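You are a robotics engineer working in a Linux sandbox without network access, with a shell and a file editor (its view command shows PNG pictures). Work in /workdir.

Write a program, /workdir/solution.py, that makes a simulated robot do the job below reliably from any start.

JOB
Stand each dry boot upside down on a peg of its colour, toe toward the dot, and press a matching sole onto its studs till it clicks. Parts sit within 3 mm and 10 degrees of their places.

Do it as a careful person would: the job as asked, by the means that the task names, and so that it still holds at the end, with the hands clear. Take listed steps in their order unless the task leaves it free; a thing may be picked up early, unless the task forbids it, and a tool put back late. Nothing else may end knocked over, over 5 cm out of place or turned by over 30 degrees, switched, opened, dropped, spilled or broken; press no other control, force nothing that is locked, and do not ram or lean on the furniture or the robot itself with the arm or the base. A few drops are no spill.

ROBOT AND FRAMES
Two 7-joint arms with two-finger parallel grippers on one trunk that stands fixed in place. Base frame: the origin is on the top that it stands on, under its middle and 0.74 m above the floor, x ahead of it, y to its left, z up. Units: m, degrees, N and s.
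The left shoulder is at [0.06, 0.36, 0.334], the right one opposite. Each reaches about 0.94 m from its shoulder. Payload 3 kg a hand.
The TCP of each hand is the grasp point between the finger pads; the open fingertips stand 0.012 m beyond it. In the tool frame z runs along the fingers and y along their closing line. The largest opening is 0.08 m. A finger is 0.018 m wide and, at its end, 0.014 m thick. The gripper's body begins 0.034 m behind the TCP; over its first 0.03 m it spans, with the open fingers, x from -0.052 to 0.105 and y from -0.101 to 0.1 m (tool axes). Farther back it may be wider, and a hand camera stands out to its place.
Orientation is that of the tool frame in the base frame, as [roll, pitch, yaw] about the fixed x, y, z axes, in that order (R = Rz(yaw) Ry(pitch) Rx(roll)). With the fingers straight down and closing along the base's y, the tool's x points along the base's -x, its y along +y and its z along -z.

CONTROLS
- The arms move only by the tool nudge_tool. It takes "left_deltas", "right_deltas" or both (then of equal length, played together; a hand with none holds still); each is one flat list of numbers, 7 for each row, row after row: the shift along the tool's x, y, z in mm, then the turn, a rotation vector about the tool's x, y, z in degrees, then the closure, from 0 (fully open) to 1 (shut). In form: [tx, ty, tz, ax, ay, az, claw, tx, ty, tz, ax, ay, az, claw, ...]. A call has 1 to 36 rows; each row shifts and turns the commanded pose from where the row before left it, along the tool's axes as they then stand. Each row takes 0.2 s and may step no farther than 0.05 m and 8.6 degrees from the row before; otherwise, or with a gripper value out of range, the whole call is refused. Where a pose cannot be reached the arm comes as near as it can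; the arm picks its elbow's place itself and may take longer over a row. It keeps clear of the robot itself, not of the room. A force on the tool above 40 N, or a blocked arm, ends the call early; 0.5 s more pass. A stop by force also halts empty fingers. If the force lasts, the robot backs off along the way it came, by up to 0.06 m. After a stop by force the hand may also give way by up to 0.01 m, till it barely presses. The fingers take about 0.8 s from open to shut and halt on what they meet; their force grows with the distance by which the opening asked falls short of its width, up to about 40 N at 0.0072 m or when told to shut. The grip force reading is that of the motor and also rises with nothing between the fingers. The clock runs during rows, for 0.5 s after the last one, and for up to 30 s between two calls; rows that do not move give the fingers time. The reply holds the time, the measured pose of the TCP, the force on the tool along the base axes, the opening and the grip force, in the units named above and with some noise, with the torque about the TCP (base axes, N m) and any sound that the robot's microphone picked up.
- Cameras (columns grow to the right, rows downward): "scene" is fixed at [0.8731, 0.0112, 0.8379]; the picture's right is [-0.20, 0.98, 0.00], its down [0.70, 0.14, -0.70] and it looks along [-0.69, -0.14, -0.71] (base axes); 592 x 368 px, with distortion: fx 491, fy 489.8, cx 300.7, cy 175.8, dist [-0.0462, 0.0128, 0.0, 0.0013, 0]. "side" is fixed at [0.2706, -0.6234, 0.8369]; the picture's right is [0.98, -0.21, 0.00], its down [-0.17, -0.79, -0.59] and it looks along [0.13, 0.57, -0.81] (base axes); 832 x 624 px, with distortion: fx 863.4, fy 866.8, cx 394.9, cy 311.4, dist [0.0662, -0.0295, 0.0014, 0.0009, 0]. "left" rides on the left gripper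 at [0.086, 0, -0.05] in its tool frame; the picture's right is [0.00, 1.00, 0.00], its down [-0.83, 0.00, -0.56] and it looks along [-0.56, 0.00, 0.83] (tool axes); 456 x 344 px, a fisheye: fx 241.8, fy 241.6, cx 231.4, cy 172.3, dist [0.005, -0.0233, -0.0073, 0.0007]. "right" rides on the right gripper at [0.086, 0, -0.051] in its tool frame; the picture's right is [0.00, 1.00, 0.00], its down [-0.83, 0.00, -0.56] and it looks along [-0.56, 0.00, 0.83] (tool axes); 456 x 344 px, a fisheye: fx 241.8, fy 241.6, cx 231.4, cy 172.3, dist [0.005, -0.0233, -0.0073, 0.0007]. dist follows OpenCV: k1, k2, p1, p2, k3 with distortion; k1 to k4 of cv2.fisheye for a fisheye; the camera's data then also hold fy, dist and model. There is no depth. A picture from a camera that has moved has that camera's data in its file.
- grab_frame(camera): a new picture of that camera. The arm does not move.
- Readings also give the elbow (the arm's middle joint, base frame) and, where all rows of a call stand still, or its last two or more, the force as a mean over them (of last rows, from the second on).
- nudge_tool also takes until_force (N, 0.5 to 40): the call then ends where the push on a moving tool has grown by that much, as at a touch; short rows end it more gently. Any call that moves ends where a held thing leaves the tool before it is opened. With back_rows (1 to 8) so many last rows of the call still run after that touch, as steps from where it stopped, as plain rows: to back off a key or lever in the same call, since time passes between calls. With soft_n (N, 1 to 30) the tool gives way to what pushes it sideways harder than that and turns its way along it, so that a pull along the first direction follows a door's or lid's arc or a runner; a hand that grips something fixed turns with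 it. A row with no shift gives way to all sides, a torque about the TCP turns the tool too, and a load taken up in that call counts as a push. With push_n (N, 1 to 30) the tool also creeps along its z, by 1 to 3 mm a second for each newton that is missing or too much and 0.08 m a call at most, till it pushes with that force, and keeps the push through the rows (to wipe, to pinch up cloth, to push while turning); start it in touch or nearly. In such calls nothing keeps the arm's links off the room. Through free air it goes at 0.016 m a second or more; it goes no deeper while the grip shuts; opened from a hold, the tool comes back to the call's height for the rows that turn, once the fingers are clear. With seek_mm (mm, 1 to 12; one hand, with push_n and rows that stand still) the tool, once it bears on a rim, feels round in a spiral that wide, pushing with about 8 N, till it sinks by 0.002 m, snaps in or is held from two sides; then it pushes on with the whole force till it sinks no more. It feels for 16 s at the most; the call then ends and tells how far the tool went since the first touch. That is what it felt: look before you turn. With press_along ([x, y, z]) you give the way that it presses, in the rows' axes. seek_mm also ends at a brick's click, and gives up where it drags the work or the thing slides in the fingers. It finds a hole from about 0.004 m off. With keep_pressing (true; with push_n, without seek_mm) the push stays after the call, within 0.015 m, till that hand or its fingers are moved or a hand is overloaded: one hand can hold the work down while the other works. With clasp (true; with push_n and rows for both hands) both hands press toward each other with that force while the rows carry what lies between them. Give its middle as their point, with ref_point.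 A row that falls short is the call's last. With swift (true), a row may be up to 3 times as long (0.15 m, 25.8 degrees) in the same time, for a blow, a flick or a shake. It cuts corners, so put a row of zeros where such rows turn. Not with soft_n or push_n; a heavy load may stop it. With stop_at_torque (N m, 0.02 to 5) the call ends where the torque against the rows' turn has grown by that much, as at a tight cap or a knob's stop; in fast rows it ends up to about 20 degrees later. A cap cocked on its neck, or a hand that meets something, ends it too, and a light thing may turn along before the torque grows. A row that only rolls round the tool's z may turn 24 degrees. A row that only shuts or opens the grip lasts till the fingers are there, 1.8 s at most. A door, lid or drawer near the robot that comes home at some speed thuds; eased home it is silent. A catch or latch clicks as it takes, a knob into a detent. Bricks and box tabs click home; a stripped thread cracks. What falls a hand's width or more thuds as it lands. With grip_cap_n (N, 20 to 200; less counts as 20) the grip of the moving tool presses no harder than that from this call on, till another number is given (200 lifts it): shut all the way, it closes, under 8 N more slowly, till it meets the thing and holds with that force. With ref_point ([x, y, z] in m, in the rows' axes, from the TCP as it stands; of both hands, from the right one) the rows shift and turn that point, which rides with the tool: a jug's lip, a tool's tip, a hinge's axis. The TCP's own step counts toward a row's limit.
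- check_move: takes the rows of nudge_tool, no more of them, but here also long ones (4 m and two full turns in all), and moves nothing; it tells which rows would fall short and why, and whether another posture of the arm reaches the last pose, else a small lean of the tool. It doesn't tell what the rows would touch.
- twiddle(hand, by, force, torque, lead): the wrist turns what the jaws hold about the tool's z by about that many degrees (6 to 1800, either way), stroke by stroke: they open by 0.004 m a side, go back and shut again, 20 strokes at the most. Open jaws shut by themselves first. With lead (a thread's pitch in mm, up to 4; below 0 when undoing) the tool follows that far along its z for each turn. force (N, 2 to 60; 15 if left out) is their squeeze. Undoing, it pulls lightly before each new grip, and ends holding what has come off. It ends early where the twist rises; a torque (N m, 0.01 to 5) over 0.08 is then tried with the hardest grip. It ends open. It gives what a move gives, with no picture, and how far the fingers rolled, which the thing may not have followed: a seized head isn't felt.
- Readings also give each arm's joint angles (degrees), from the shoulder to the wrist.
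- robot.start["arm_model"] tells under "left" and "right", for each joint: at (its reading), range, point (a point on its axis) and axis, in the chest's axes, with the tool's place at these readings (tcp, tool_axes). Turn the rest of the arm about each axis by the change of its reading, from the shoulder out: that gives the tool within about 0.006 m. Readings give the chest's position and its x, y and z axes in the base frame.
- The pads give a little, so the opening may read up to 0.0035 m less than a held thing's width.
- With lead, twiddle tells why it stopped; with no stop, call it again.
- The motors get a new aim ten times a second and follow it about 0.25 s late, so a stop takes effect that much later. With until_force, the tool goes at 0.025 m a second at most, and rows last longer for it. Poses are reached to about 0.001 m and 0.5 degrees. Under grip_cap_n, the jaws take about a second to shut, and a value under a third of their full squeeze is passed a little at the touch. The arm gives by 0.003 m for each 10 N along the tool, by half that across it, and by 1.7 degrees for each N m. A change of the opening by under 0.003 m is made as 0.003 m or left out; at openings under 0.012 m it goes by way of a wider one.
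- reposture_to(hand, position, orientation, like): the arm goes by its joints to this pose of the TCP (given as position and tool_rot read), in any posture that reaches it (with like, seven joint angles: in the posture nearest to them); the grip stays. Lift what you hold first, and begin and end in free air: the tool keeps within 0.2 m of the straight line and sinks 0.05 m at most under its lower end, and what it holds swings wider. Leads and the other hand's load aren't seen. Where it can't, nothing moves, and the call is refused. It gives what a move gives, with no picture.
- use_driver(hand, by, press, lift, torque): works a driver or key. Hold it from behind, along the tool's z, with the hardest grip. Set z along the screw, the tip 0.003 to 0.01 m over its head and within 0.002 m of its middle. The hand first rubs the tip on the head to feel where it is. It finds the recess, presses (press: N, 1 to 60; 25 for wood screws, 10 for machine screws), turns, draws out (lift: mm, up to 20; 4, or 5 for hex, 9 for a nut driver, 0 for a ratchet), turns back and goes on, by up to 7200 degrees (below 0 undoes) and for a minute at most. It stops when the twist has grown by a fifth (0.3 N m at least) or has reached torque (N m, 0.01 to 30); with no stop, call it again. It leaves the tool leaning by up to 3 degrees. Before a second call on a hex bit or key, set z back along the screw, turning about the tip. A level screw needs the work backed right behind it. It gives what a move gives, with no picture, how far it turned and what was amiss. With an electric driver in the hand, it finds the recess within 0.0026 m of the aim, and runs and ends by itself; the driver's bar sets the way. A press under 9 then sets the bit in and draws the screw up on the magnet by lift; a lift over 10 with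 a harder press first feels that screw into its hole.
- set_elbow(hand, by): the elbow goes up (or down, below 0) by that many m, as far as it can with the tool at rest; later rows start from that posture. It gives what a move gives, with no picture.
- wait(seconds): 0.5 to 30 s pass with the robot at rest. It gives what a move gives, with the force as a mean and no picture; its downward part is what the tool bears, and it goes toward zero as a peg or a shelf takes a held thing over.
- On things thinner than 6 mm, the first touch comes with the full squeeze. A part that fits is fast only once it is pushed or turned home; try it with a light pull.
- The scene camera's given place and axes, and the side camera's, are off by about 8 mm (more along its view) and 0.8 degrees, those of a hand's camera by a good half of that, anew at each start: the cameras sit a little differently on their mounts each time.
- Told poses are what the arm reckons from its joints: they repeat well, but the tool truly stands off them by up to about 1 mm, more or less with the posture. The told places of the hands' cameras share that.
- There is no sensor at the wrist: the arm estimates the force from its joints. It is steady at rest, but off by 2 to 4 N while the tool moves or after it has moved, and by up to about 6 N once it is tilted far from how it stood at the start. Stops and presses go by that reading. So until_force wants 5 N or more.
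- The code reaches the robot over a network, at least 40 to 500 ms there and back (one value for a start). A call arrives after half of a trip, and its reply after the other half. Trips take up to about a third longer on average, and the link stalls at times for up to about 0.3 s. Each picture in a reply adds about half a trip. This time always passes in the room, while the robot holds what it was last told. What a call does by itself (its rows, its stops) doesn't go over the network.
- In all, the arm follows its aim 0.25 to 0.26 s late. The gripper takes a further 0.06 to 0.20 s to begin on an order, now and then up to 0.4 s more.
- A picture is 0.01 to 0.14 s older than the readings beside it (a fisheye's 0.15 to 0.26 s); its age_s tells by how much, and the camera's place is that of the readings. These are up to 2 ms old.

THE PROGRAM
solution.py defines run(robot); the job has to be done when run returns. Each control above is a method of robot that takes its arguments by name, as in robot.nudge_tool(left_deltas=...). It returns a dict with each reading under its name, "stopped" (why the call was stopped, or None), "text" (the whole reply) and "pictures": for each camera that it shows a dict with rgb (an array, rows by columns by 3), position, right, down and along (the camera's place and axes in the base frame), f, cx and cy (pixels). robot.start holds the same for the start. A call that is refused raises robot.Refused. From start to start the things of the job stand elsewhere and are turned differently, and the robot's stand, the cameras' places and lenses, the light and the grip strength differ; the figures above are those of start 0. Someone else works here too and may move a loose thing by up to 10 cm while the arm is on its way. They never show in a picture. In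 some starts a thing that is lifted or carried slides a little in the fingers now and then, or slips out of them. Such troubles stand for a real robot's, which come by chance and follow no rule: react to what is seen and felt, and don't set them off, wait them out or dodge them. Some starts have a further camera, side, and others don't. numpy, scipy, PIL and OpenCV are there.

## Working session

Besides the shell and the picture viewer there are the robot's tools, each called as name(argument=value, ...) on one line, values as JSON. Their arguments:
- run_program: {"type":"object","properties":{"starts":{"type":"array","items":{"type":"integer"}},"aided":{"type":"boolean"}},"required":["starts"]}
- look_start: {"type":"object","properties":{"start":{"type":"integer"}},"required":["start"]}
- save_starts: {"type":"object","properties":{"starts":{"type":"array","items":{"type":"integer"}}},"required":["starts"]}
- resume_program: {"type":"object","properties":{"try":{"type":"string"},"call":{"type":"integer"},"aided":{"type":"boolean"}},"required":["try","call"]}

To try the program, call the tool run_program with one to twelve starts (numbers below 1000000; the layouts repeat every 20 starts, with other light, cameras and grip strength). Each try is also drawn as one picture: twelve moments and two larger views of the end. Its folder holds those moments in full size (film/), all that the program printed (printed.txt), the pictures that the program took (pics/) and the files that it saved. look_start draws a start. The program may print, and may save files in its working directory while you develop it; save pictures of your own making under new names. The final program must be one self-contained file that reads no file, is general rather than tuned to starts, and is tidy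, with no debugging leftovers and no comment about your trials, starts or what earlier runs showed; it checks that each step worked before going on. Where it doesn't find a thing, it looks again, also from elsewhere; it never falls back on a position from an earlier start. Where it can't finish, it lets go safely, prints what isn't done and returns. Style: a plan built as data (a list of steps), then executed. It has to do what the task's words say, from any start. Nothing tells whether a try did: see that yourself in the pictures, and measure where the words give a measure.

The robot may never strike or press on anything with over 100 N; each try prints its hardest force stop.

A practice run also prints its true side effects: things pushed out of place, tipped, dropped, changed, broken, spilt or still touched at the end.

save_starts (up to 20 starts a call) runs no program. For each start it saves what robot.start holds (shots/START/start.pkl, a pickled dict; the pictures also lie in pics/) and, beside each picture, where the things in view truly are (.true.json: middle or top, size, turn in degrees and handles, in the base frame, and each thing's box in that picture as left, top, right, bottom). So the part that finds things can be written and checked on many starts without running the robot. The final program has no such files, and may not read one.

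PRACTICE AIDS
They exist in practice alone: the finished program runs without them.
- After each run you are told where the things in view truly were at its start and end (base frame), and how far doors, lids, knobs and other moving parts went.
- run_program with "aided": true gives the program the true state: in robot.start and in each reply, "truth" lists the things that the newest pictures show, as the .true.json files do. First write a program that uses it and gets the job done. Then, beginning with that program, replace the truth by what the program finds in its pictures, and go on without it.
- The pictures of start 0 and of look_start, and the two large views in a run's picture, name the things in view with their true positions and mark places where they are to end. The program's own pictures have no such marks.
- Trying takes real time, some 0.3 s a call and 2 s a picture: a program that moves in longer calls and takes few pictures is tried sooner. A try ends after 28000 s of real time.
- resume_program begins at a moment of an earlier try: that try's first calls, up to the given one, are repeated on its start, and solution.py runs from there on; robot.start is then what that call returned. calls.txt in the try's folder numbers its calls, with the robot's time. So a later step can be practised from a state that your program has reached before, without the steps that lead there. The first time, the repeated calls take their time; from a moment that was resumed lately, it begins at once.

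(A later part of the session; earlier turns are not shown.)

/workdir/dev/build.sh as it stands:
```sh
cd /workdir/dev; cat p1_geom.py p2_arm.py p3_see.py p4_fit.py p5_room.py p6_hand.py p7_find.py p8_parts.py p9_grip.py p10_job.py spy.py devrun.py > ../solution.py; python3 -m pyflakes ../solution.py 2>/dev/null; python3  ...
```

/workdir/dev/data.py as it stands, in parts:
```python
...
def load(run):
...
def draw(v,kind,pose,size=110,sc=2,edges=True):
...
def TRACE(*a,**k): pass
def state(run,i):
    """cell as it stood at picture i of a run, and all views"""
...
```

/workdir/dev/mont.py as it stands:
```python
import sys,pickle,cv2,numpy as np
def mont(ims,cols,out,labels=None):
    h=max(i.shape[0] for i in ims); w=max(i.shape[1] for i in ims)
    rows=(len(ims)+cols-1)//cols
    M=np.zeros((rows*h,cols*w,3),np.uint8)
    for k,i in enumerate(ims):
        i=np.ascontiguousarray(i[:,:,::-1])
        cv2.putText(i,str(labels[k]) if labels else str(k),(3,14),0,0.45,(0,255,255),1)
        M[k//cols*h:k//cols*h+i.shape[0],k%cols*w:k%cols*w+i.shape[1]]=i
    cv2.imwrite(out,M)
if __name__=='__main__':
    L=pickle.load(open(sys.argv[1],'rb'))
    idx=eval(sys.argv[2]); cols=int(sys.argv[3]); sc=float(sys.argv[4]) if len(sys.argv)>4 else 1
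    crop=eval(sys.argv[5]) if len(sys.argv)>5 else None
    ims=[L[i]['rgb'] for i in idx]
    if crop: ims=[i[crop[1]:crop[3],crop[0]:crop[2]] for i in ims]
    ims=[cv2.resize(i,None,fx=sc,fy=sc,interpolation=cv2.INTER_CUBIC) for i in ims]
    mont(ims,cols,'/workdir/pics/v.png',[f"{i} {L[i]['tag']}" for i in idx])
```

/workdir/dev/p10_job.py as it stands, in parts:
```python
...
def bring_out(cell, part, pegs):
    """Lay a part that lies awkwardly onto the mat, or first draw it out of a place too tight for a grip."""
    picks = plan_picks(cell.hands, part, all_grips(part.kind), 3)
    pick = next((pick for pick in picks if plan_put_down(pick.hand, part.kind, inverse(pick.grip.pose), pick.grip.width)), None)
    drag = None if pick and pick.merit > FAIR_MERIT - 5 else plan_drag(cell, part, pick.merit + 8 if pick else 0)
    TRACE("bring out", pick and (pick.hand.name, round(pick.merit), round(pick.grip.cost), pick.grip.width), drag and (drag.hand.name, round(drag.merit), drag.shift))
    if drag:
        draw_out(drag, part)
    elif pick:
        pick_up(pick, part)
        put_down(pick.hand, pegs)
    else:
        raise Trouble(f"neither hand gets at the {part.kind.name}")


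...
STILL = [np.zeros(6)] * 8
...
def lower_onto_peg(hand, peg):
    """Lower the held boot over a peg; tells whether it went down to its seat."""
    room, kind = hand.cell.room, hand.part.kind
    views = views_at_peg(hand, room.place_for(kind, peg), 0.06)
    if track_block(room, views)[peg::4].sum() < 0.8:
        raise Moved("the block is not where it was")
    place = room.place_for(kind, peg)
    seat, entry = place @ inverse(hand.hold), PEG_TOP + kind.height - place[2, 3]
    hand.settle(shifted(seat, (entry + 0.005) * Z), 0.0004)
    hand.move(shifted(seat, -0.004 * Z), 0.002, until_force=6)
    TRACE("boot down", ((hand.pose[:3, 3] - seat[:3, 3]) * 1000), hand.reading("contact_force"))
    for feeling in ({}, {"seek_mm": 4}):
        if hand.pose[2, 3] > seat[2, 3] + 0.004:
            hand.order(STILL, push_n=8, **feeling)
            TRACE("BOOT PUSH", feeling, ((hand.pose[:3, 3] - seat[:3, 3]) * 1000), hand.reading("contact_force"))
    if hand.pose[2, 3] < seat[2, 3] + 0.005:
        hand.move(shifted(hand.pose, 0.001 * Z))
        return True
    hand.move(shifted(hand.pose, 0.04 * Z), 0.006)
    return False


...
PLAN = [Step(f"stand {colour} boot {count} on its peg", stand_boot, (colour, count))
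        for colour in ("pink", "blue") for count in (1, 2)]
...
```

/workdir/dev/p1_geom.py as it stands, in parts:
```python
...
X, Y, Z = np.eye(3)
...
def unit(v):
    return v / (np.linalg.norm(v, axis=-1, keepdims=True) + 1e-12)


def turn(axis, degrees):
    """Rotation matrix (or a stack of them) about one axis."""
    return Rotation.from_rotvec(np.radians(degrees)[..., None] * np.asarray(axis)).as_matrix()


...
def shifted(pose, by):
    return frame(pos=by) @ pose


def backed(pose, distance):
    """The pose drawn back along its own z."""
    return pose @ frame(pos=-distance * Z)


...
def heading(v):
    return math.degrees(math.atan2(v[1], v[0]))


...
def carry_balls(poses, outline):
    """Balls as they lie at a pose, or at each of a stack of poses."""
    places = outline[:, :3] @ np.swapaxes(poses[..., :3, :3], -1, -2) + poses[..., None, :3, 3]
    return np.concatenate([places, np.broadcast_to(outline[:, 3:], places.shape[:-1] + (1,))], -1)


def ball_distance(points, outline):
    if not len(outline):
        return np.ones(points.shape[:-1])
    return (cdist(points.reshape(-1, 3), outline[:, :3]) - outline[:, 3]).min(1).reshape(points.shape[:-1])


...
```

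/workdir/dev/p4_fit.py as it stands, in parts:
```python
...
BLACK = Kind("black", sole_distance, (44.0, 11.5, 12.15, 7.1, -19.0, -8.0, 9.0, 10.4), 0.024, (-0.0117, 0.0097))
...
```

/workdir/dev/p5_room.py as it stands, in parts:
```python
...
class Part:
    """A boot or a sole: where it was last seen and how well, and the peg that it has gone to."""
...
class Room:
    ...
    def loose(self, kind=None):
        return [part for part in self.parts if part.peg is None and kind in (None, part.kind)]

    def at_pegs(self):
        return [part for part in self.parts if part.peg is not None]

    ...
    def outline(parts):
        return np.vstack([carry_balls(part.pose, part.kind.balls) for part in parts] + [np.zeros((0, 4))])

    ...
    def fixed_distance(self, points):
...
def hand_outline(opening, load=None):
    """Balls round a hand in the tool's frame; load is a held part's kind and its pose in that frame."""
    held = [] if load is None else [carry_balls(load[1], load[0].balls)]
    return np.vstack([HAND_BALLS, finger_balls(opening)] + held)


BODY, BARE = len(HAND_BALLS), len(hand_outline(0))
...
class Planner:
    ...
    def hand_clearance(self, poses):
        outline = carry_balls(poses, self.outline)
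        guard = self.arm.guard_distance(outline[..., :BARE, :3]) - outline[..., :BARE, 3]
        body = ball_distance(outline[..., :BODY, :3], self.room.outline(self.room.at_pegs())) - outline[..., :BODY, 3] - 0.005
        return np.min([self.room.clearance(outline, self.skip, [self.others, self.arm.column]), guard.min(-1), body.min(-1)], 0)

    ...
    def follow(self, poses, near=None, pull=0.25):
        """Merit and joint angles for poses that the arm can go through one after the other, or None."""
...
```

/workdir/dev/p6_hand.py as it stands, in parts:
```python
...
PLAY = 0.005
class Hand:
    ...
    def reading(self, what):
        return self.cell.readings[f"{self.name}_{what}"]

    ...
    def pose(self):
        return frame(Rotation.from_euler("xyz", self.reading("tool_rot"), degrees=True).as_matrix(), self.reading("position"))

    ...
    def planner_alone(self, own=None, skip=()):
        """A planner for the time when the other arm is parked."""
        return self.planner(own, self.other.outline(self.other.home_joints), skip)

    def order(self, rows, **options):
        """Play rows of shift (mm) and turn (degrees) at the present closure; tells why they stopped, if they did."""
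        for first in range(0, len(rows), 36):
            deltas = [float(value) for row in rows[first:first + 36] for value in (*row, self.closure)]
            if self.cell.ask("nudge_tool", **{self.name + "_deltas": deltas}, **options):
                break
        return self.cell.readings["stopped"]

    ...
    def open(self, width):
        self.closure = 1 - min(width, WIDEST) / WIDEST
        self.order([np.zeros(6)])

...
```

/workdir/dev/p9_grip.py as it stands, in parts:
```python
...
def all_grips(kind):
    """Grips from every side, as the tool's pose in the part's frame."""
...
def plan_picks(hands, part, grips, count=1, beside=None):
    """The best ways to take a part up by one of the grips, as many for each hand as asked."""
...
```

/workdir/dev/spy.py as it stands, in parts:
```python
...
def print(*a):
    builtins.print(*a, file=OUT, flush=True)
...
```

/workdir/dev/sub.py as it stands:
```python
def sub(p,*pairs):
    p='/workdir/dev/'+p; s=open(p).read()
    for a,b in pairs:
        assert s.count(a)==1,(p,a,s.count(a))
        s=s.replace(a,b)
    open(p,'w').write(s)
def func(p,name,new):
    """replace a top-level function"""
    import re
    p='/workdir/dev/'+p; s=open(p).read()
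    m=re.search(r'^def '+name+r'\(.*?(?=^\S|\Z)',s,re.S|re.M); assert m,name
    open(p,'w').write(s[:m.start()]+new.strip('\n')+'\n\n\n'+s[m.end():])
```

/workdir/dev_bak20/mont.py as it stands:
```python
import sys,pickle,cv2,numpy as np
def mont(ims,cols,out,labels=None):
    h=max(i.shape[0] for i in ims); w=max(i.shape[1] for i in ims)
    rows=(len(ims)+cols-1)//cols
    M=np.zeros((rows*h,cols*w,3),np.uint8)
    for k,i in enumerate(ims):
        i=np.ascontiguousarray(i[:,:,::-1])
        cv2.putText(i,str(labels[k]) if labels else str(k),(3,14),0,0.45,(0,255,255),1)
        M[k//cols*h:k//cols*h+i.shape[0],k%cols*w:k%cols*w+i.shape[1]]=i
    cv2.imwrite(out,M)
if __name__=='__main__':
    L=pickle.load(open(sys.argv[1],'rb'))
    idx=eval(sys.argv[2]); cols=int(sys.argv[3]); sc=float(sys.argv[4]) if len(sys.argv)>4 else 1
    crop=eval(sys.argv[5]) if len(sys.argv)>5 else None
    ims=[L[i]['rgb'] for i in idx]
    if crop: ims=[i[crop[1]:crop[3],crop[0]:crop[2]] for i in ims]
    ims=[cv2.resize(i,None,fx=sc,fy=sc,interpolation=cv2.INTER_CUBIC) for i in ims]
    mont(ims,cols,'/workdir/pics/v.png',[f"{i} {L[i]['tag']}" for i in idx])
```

```bash
cd /workdir; grep -h -A1 "plan black sole.*0\.26[0-9] -0\.18" runs/0[12]*/trace.txt | grep "bring out"; cat > dev/t35.py <<'EOF'
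exec(open('/workdir/dev/data.py').read())
cell,V=state('023_start1261',132)
room=cell.room
for p in room.parts: print(p.kind.name,p.peg,p.middle,p.pose[2,:3],round(p.quality,2),round(heading(p.pose[:3,0])))
print([t for t in V[131].d['truth'] if 'black' in t['name']])
part=room.loose(BLACK)[0]
grips=all_grips(BLACK)
tools=np.array([part.pose@g.pose for g in grips])
for hand in cell.hands:
    for width in {g.width for g in grips}:
        pl=hand.planner_alone(hand_outline(width+2*PLAY),[part,None])
        ch=np.flatnonzero([g.width==width for g in grips]&(tools[:,2,2]<-0.6))
        rm=np.min([pl.hand_clearance(backed(tools[ch],b)) for b in (0,0.01,0.02,0.04)],0)
        o=np.argsort(-rm)[:4]
        for i in o:
            T=tools[ch[i]]; out=carry_balls(T,pl.outline); pts=out[:,:3]
            fx=room.fixed_distance(pts)-out[:,3]; pa=ball_distance(pts,room.outline(room.at_pegs()))-out[:,3]
            r=pl.follow([backed(T,0.04),T,shifted(T,0.06*Z)])
            print(hand.name,width,round(rm[i]*1000,1),'z',T[:3,2].round(2),'x',T[:3,0].round(2),'fixed',round(fx.min()*1000,1),fx.argmin(),BODY,'parts',round(pa.min()*1000,1),pa.argmin(),r and round(r[0]))
mont([draw(V[i],BLACK,part.pose,200,3) for i in (130,131)],2,'/workdir/pics/v.png',['a','b'])
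EOF
python3 dev/t35.py
```

```text
  881 114 bring out ('left', 216, 27, 0.044) None
  972 111 bring out ('left', 199, 39, 0.044) None
  1217 130 bring out None None
  1228 132 bring out None None
  1238 134 bring out ('left', 204, 39, 0.044) None
pink boot 3 [0.3168 0.0156 0.0691] [-0.0555 -0.0346 -0.9979] 0.85 -1
pink boot 2 [ 0.3178 -0.0287  0.0687] [-0.0596 -0.03   -0.9978] 0.84 0
blue boot 1 [ 0.3187 -0.0722  0.0737] [-0.0638 -0.0237 -0.9977] 0.73 0
blue boot 0 [ 0.3197 -0.1165  0.0738] [-0.0594 -0.0318 -0.9977] 0.69 0
brown sole 2 [ 0.3211 -0.0287  0.0867] [-0.0593  0.0295  0.9978] 0.93 0
brown sole 3 [0.3202 0.0153 0.0869] [-0.0492  0.0338  0.9982] 0.92 0
black sole 1 [ 0.3224 -0.0717  0.0953] [-0.0374  0.0236  0.999 ] 0.89 0
black sole None [ 0.2656 -0.1838  0.0113] [0.2492 0.0576 0.9667] 0.71 -47
[{'name': 'large black sole', 'centre': [0.323, -0.071, 0.095], 'size': [0.024, 0.044, 0.011], 'yaw': 90.0, 'tilt': 2, 'foot_top_z': [0.089, 0.102]}, {'name': 'large black sole', 'centre': [0.266, -0.184, 0.012], 'size': [0.024, 0.044, 0.011], 'yaw': 46.0, 'tilt': 21, 'foot_top_z': [-0.002, 0.025]}]
left 0.024 0.6 z [-0.47  0.54 -0.7 ] x [-0.52  0.47  0.71] fixed 0.6 29 29 parts 17.2 8 214
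left 0.024 -0.5 z [-0.47  0.54 -0.7 ] x [-0.52  0.47  0.71] fixed -0.5 29 29 parts 16.6 8 None
left 0.024 -1.3 z [-0.32  0.4  -0.86] x [-0.62  0.6   0.51] fixed -1.3 29 29 parts 6.5 8 None
left 0.024 -2.5 z [-0.47  0.54 -0.7 ] x [-0.52  0.47  0.71] fixed -2.5 29 29 parts 15.7 8 None
left 0.044 0.5 z [ 0.21 -0.14 -0.97] x [-0.72 -0.7  -0.06] fixed 0.5 44 29 parts 12.5 19 246
left 0.044 0.2 z [ 0.21 -0.14 -0.97] x [-0.72 -0.7  -0.06] fixed 0.2 44 29 parts 17.4 19 246
left 0.044 -0.0 z [ 0.39  0.04 -0.92] x [-0.64 -0.71 -0.31] fixed -0.0 44 29 parts 30.9 19 None
left 0.044 -0.0 z [ 0.21 -0.14 -0.97] x [-0.72 -0.7  -0.06] fixed -0.0 44 29 parts 22.4 19 None
right 0.024 0.6 z [-0.47  0.54 -0.7 ] x [-0.52  0.47  0.71] fixed 0.6 29 29 parts 17.2 8 263
right 0.024 -0.5 z [-0.47  0.54 -0.7 ] x [-0.52  0.47  0.71] fixed -0.5 29 29 parts 16.6 8 None
right 0.024 -1.3 z [-0.32  0.4  -0.86] x [-0.62  0.6   0.51] fixed -1.3 29 29 parts 6.5 8 None
right 0.024 -2.5 z [-0.47  0.54 -0.7 ] x [-0.52  0.47  0.71] fixed -2.5 29 29 parts 15.7 8 None
right 0.044 0.5 z [ 0.21 -0.14 -0.97] x [-0.72 -0.7  -0.06] fixed 0.5 44 29 parts 12.5 19 232
right 0.044 0.2 z [ 0.21 -0.14 -0.97] x [-0.72 -0.7  -0.06] fixed 0.2 44 29 parts 17.4 19 233
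right 0.044 -0.0 z [ 0.39  0.04 -0.92] x [-0.64 -0.71 -0.31] fixed -0.0 44 29 parts 30.9 19 None
right 0.044 -0.0 z [ 0.21 -0.14 -0.97] x [-0.72 -0.7  -0.06] fixed -0.0 44 29 parts 22.4 19 None
```

View /workdir/pics/v.png

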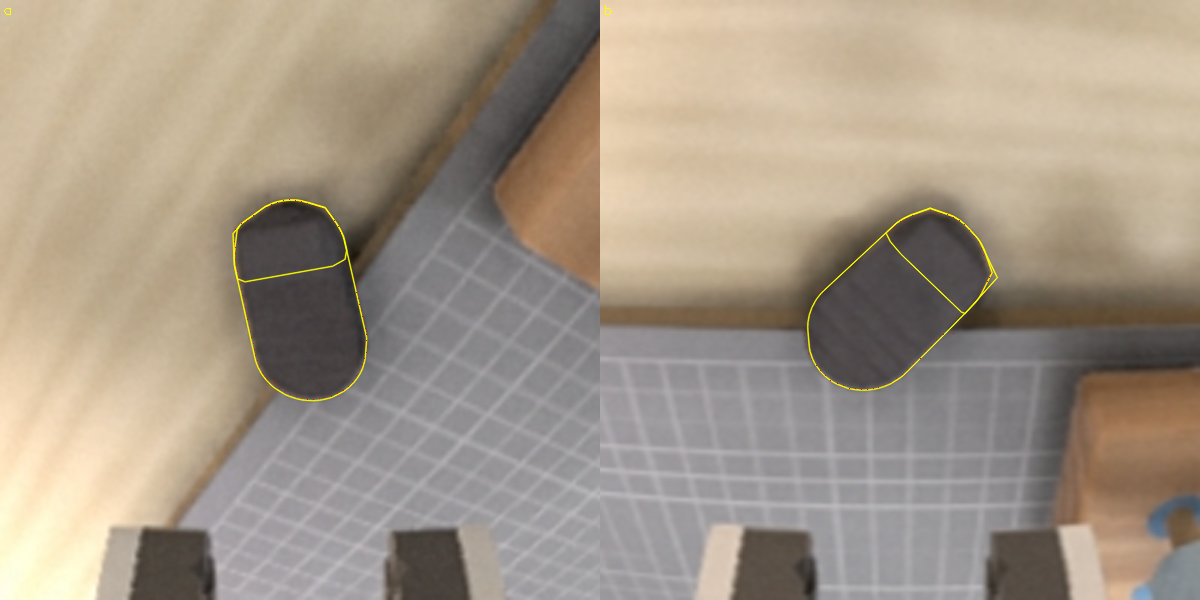

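```bash
cd /workdir/dev; cat > /tmp/e.py <<'EOF'
exec(open('/workdir/dev/sub.py').read())
sub('p10_job.py',('''    for feeling in ({}, {"seek_mm": 4}):
        if hand.pose[2, 3] > seat[2, 3] + 0.004:
            hand.order(STILL, push_n=8, **feeling)
            TRACE("BOOT PUSH", feeling, ((hand.pose[:3, 3] - seat[:3, 3]) * 1000), hand.reading("contact_force"))
''','''    feeling = {}
    for _ in range(4):
        height = hand.pose[2, 3]
        if height > seat[2, 3] + 0.004:
            hand.order(STILL, push_n=8, **feeling)
            TRACE("BOOT PUSH", feeling, ((hand.pose[:3, 3] - seat[:3, 3]) * 1000), hand.reading("contact_force"))
            feeling = {"seek_mm": 4} if hand.pose[2, 3] > height - 0.002 and not feeling else {}
'''),
('''    picks = plan_picks(cell.hands, part, all_grips(part.kind), 3)
''','''    raised = (Part(part.kind, shifted(part.pose, lift * Z)) for lift in (0, 0.0008, 0.0015))
    picks = next(filter(None, (plan_picks(cell.hands, like, all_grips(part.kind), 3, part) for like in raised)), [])
'''))
EOF
python3 /tmp/e.py; bash build.sh; cat > t36.py <<'EOF'
exec(open('/workdir/dev/data.py').read())
for run in sorted(glob.glob('/workdir/runs/02[0123]_start*')):
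    D=pickle.load(open(run+'/log.pkl','rb')); C=[c for c in D['calls'] if c[2]]
    pics=np.cumsum([c[0]=='grab_frame' for c in C])
    for i,(name,kw,r) in enumerate(C):
        if 'press_along' in kw and 'until_force' in kw:
            h='left' if 'left_deltas' in kw else 'right'; r0=C[i-1][2]
            p0=np.array(r0[h+'_position']); p1=np.array(r[h+'_position']); R=Rotation.from_euler('xyz',r[h+'_tool_rot'],degrees=True).as_matrix()
            def sole(L,p):
                T=[t for d in L for t in d['truth'] or [] if 'sole' in t['name'] and np.linalg.norm(np.array(t['centre'])-p)<0.11]
                return T
            a=min(sole(D['log'][max(0,pics[i]-2):pics[i]],p0),key=lambda t:np.linalg.norm(np.array(t['centre'])-p0))
            B=[t for t in sole(D['log'][pics[i]:pics[i]+2],p0) if t['name']==a['name']]
            if not B: continue
            b=min(B,key=lambda t:np.linalg.norm(np.array(t['centre'])-(p0+p1)/2))
            way=unit((p1-p0)*[1,1,0]); ax=turn(Z,a['yaw']-90)@X
            tip=p0+R[:,2]*0.012
            print(run[-13:],h[0],'hand',round(np.linalg.norm((p1-p0)[:2])*1000),'sole',round(1000*(np.array(b['centre'])-a['centre'])@way),'dyaw',round((b['yaw']-a['yaw']+180)%360-180),
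              '| lean',round(np.degrees(np.arccos(-R[2,2]))),'tip lead',round(R[:,2]@way,2),'way in tool',(way@R)[:2].round(2),'lean in tool',(-Z@R)[:2].round(2),'| at',round(1000*(tip-a['centre'])@ax),'way.toe',round(way@ax,2),'tipz',round(1000*tip[2],1),round(1000*(p1-p0)[2],1),'F',r0[h+'_contact_force'],r[h+'_contact_force'],a['name'][6:11])
EOF
python3 t36.py
```

```text
s/020_start21 l hand 71 sole 60 dyaw -1 | lean 24 tip lead -0.39 way in tool [ 0.78 -0.49] lean in tool [ 0.4  -0.11] | at -11 way.toe -0.59 tipz 16.1 -2.4 F [-1.3, 2.4, 6.7] [-0.7, 1.0, 2.1] brown
/020_start219 l hand 53 sole 16 dyaw 2 | lean 33 tip lead -0.54 way in tool [0.41 0.73] lean in tool [0.27 0.47] | at -11 way.toe -0.09 tipz 19.7 -10.7 F [-0.2, 1.3, 6.0] [-0.2, 0.4, 1.1] brown
/020_start219 r hand 39 sole 40 dyaw 1 | lean 32 tip lead -0.39 way in tool [ 0.36 -0.85] lean in tool [-0.22 -0.49] | at 24 way.toe -0.1 tipz 15.1 -0.1 F [-2.7, -0.5, 7.2] [-1.0, 1.3, 6.3] brown
/020_start236 r hand 17 sole 15 dyaw 0 | lean 8 tip lead 0.01 way in tool [0.34 0.94] lean in tool [-0.13  0.04] | at -22 way.toe 0.21 tipz 12.6 0.3 F [1.2, -4.0, 6.4] [0.7, 0.5, -3.5] brown
/020_start236 r hand 40 sole 40 dyaw -1 | lean 16 tip lead -0.08 way in tool [0.63 0.77] lean in tool [-0.16  0.23] | at -24 way.toe -0.28 tipz 15.3 0.0 F [-0.9, -1.9, 7.0] [2.4, -5.3, 8.5] brown
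/020_start236 r hand 39 sole 37 dyaw 1 | lean 32 tip lead -0.38 way in tool [0.76 0.53] lean in tool [ 0.52 -0.13] | at -26 way.toe -0.55 tipz 17.2 -0.1 F [-2.2, -2.5, 5.9] [-1.0, 2.2, 7.5] black
s/021_start21 l hand 24 sole 22 dyaw 0 | lean 24 tip lead -0.4 way in tool [ 0.8  -0.45] lean in tool [ 0.39 -0.11] | at -12 way.toe -0.62 tipz 15.9 0.1 F [-2.4, 2.0, 6.1] [-0.8, 2.8, -0.6] brown
s/021_start21 l hand 66 sole 19 dyaw 0 | lean 16 tip lead -0.27 way in tool [ 0.82 -0.5 ] lean in tool [ 0.27 -0.08] | at -11 way.toe -0.59 tipz 14.6 -10.9 F [-0.8, 0.6, 6.5] [-3.6, -4.2, 6.4] brown
s/021_start21 l hand 40 sole 16 dyaw 5 | lean 16 tip lead -0.24 way in tool [ 0.85 -0.48] lean in tool [ 0.14 -0.23] | at -11 way.toe -0.6 tipz 15.5 -3.1 F [-0.1, 4.0, 7.4] [-0.1, 2.7, 6.8] brown
/021_start219 l hand 59 sole 23 dyaw 1 | lean 33 tip lead -0.54 way in tool [0.41 0.74] lean in tool [0.27 0.47] | at -11 way.toe -0.09 tipz 19.4 -10.2 F [0.9, 3.4, 8.3] [-1.0, 1.1, 1.5] brown
/021_start219 l hand 40 sole 39 dyaw 0 | lean 32 tip lead -0.38 way in tool [ 0.38 -0.84] lean in tool [-0.22 -0.48] | at 22 way.toe -0.09 tipz 15.0 -0.2 F [-1.3, 1.2, 6.5] [-0.5, 3.8, 5.7] brown
/021_start219 r hand 69 sole 70 dyaw 0 | lean 16 tip lead 0.27 way in tool [-0.01  0.96] lean in tool [ 0.   -0.27] | at 3 way.toe -1.0 tipz 10.9 0.1 F [-0.5, -1.8, 7.3] [-1.2, -3.4, 8.0] black
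/021_start236 r hand 101 sole 98 dyaw -1 | lean 8 tip lead 0.01 way in tool [0.35 0.94] lean in tool [-0.13  0.04] | at -22 way.toe 0.2 tipz 12.5 0.1 F [-2.2, -3.9, 6.1] [0.2, -5.6, 9.8] brown
/021_start236 r hand 38 sole 38 dyaw 1 | lean 32 tip lead -0.39 way in tool [0.76 0.52] lean in tool [ 0.52 -0.13] | at -26 way.toe -0.55 tipz 17.3 0.1 F [-1.7, 0.2, 7.1] [-1.4, 3.7, 7.8] black
022_start1000 l hand 39 sole 39 dyaw 0 | lean 24 tip lead -0.39 way in tool [0.8  0.45] lean in tool [0.29 0.28] | at -12 way.toe 0.57 tipz 14.9 0.0 F [-1.0, 0.2, 4.9] [-3.6, -1.4, 6.1] brown
022_start1043 l hand 40 sole 37 dyaw 0 | lean 32 tip lead -0.51 way in tool [-0.24 -0.83] lean in tool [-0.3  -0.44] | at -18 way.toe 0.1 tipz 19.9 -0.1 F [0.3, 1.8, 6.0] [-1.1, 3.2, 8.0] black
022_start1150 r hand 40 sole 35 dyaw 77 | lean 16 tip lead 0.19 way in tool [-0.92 -0.34] lean in tool [ 0.24 -0.12] | at -18 way.toe -0.99 tipz 14.7 -2.6 F [-0.9, 1.6, 7.9] [1.6, 0.0, 0.5] brown
022_start1150 l hand 38 sole 38 dyaw 1 | lean 24 tip lead -0.39 way in tool [0.91 0.14] lean in tool [0.37 0.17] | at 15 way.toe 0.76 tipz 12.4 0.2 F [-1.5, 0.1, 7.0] [-1.5, -1.7, 6.8] black
022_start1215 r hand 68 sole 66 dyaw -1 | lean 24 tip lead -0.29 way in tool [0.36 0.89] lean in tool [-0.17  0.37] | at -8 way.toe 0.95 tipz 13.9 -0.5 F [-0.5, 0.0, 8.3] [-1.0, -1.8, 4.4] brown
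023_start1043 l hand 71 sole 67 dyaw 0 | lean 32 tip lead -0.51 way in tool [-0.26 -0.82] lean in tool [-0.3  -0.43] | at -19 way.toe 0.13 tipz 19.7 0.3 F [-0.9, 2.1, 8.5] [-1.4, 1.2, 5.1] black
023_start1150 r hand 40 sole 39 dyaw 0 | lean 24 tip lead 0.28 way in tool [-0.92 -0.28] lean in tool [0.17 0.37] | at -10 way.toe -0.99 tipz 16.1 0.3 F [3.4, -1.7, 8.1] [2.7, -2.7, 7.4] brown
023_start1150 l hand 69 sole 68 dyaw 0 | lean 24 tip lead -0.4 way in tool [0.69 0.61] lean in tool [0.37 0.17] | at 15 way.toe 0.29 tipz 12.9 0.0 F [-0.4, -0.4, 7.1] [-1.8, -1.3, 7.9] black
023_start1261 l hand 69 sole 2 dyaw 2 | lean 24 tip lead -0.4 way in tool [ 0.78 -0.49] lean in tool [ 0.4  -0.11] | at -12 way.toe -0.59 tipz 15.8 -10.9 F [0.3, 1.7, 7.2] [-1.7, -4.5, 6.0] brown
023_start1261 l hand 68 sole 5 dyaw 2 | lean 24 tip lead -0.4 way in tool [ 0.67 -0.62] lean in tool [ 0.37 -0.18] | at -9 way.toe -0.61 tipz 16.7 -11.0 F [-0.8, 0.2, 6.9] [-4.5, -4.2, 7.1] brown
023_start1261 l hand 68 sole 3 dyaw -8 | lean 24 tip lead -0.4 way in tool [ 0.56 -0.73] lean in tool [ 0.34 -0.23] | at -6 way.toe -0.64 tipz 16.9 -10.8 F [-0.2, 0.8, 7.5] [-1.5, -5.4, 6.0] brown
023_start1261 l hand 67 sole 8 dyaw 0 | lean 24 tip lead -0.39 way in tool [ 0.55 -0.74] lean in tool [ 0.33 -0.24] | at -8 way.toe -0.52 tipz 16.9 -10.8 F [1.2, 0.5, 7.6] [-6.1, -6.9, 9.1] brown
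023_start1261 l hand 68 sole 4 dyaw 0 | lean 24 tip lead -0.39 way in tool [ 0.56 -0.73] lean in tool [ 0.34 -0.23] | at -8 way.toe -0.52 tipz 16.9 -10.7 F [1.3, -0.6, 6.5] [-5.2, -4.3, 6.3] brown
023_start1261 l hand 70 sole 55 dyaw -5 | lean 24 tip lead -0.29 way in tool [ 0.12 -0.95] lean in tool [ 0.34 -0.24] | at -7 way.toe -0.06 tipz 17.1 -2.9 F [-0.2, 0.2, 6.8] [-0.5, -2.0, 2.9] brown
023_start1283 l hand 69 sole 69 dyaw 0 | lean 32 tip lead -0.51 way in tool [-0.25 -0.82] lean in tool [-0.31 -0.43] | at -20 way.toe 0.11 tipz 19.4 0.0 F [-0.3, 1.1, 6.6] [-1.3, 0.7, 7.6] black
023_start1396 r hand 39 sole 38 dyaw 0 | lean 24 tip lead -0.35 way in tool [0.49 0.8 ] lean in tool [0.   0.41] | at -16 way.toe -0.3 tipz 16.3 0.0 F [-1.2, -2.6, 9.5] [3.5, -3.3, 8.4] brown
023_start1396 r hand 39 sole 39 dyaw 1 | lean 32 tip lead -0.39 way in tool [0.77 0.51] lean in tool [ 0.52 -0.13] | at -26 way.toe -0.54 tipz 17.3 0.2 F [-0.1, 0.0, 7.5] [1.3, 3.6, 6.7] black
023_start1396 r hand 71 sole 71 dyaw 0 | lean 24 tip lead -0.29 way in tool [0.92 0.28] lean in tool [0.18 0.36] | at 13 way.toe -0.56 tipz 13.5 -0.2 F [1.3, 1.2, 6.6] [-1.2, 4.7, 7.1] black
```

```bash
cd /workdir/dev; cat > final.py <<'EOF'
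import re,sys
P="p0_head p1_geom p2_arm p3_see p4_fit p5_room p6_hand p7_find p8_parts p9_grip p10_job".split()
src=''.join(open(f'/workdir/dev/{p}.py').read() for p in P)
src=''.join(l for l in src.splitlines(True) if 'TRACE' not in l)
open(sys.argv[1],'w').write(src.rstrip('\n')+'\n')
EOF
cat > p0_head.py <<'EOF'
"""Stand four boots upside down on their pegs and press a sole onto each.

All seeing is done with the two hand cameras. The block's dots and rings give its frame and calibrate the cameras;
boots and soles are found by colour and measured by fitting their outlines. A part that cannot be taken in the grip
that it needs is handed over, or first laid on the mat. The job itself is the list PLAN at the end of this file.
"""

EOF
python3 final.py /tmp/final.py; awk 'length>120{print FILENAME":"FNR": "$0}' p[1-9]_*.py p10_job.py | grep -v TRACE; python3 -m pyflakes /tmp/final.py; python3 -m pycodestyle --version; wc /tmp/final.py
```

```text
p2_arm.py:56:             (4, balls(self.wrist - 0.17 * forearm + 0.05 * across, self.wrist - 0.05 * forearm + 0.085 * across, 0.038, 3)),
p2_arm.py:67:         return np.minimum(rod_distance(points, foot, foot + 0.26 * Z, 0.108), rod_distance(points, foot - 0.05 * X, foot - 0.15 * X, 0.125))
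p3_see.py:110:             dark = cv2.morphologyEx(cv2.erode(self.light, np.ones((3, 3))), cv2.MORPH_CLOSE, np.ones((size, size))) - 0.45
p3_see.py:132:         merit = np.maximum(drop, 0) * np.sqrt(sharp) * np.exp(-0.5 * (steps / (1.2 * reach)) ** 2) * (np.abs(steps) <= reach)
p4_fit.py:151:             pull = slope.T @ (weight * miss) + np.r_[untwist(inverse(prior) @ pose), fatter, offsets.ravel()] / sizes ** 2
p5_room.py:59:         return list({part.peg: part for part in sorted(self.at_pegs(), key=lambda part: not part.kind.is_boot)}.values())
p5_room.py:131:         body = ball_distance(outline[..., :BODY, :3], self.room.outline(self.room.at_pegs())) - outline[..., :BODY, 3] - 0.005
p5_room.py:132:         return np.min([self.room.clearance(outline, self.skip, [self.others, self.arm.column]), guard.min(-1), body.min(-1)], 0)
p5_room.py:138:         own = np.linalg.norm(far[:, 3:, None, :3] - links[:, None, :7, :3], axis=-1) - far[:, 3:, None, 3] - links[:, None, :7, 3]
p5_room.py:151:         merit = (3 * np.minimum(self.arm.slack(joints), 16) + 1000 * np.minimum(outside, 0.04) + 1000 * np.minimum(own, 0.025)
p5_room.py:185:         """A test for even joint moves that asks for more clearance, up to the widest, the farther they are from both ends."""
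p5_room.py:235:             tip = tuple(branch[-1] + unit(aim - branch[-1]) * min(random.uniform(8, 60), np.linalg.norm(aim - branch[-1])))
p5_room.py:243:                         short.append(next(i for i in range(len(path) - 1, short[-1], -1) if clear(path[short[-1]], path[i])))
p6_hand.py:28:         return frame(Rotation.from_euler("xyz", self.reading("tool_rot"), degrees=True).as_matrix(), self.reading("position"))
p6_hand.py:182:             self.cell.room.parts.append(Part(part.kind, frame(part.kind.rests[0], below + (self.cell.room.support(below) + 0.005) * Z)))
p7_find.py:38:         poses = np.array([shifted(pose, [size * x, size * y, 0]) @ frame(turn(Z, 300 * size * yaw)) for x, y, yaw in steps])
p7_find.py:59:         score = cv2.filter2D(plan, -1, (inside / inside.sum() - around / around.sum()).astype(np.float32), borderType=cv2.BORDER_CONSTANT)
p8_parts.py:21:     return [place for place in places if room.fixed_distance(place) > 0 and np.hypot(place[0] - 0.06, abs(place[1]) - 0.36) > 0.08]
p8_parts.py:112:             starts = [place @ frame(turn(Z, yaw)) for yaw in range(0, 360, 20)] if kind.is_boot else [shifted(place, STUD * Z)]
p9_grip.py:42:     taker = np.vstack([carry_balls(backed(final.pose, back), hand_outline(final.width + 3 * PLAY)) for back in (0, 0.02)])
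p9_grip.py:69:                 room = np.min([planner.hand_clearance(backed(tools[chosen], back)) for back in (0, 0.01, 0.02, 0.04)], 0)
p9_grip.py:71:                 found += [(costs[index] + more, index, planner) for index, more in zip(chosen[room > 0.0006], tight[room > 0.0006])]
p9_grip.py:107:     for (forward, height), roll, yaw in itertools.product(((0.05, 0.15), (0.09, 0.19), (0.15, 0.2)), rolls, (0, 25, -25)):
p9_grip.py:124:     """How to get a part into its final grip from where it lies: the pick, whether it is then handed over, and the peg."""
p9_grip.py:188:     tools = np.vstack([shifted(fingertip_poses(), carry(part.pose, share * kind.length * X) * [1, 1, 0] + (level + 0.007) * Z)
p9_grip.py:204:             path = [backed(tool, 0.04)] + [shifted(tool, step) for step in (0 * shift, shift / 2, shift, shift + 0.04 * Z)]
p9_grip.py:210:             ease = min(picks[0].merit, GOOD_MERIT) if picks else 100 * np.mean(body(shifted(fingertip_poses(), end)) > 0)
p10_job.py:14:         for x, y, azimuth, elevation in ((0.42, 0.25, 130, 70), (0.20, 0.25, 180, 50), (0.25, 0.04, 180, 60), (0.25, 0.0, 70, 65)):
p10_job.py:15:             views += hand.view([viewpoint(np.array([x, y * hand.side, 0]), 0.34, (azimuth + swing + more) * -hand.side, elevation)
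p10_job.py:144:             there = sorted((part for part in room.loose(kind) if is_near(part, visited[-1:])), key=lambda part: -part.quality)
p10_job.py:289:     pick = next((pick for pick in picks if plan_put_down(pick.hand, part.kind, inverse(pick.grip.pose), pick.grip.width)), None)
p10_job.py:382:         hand, peg = fetch(cell, kind, [peg for peg in range(4) if room.colours[peg] == colour and peg not in room.mounted(kind)])
  2046  12278 100864 /tmp/final.py
python3.13: No module named pyflakes
python3.13: No module named pycodestyle
```

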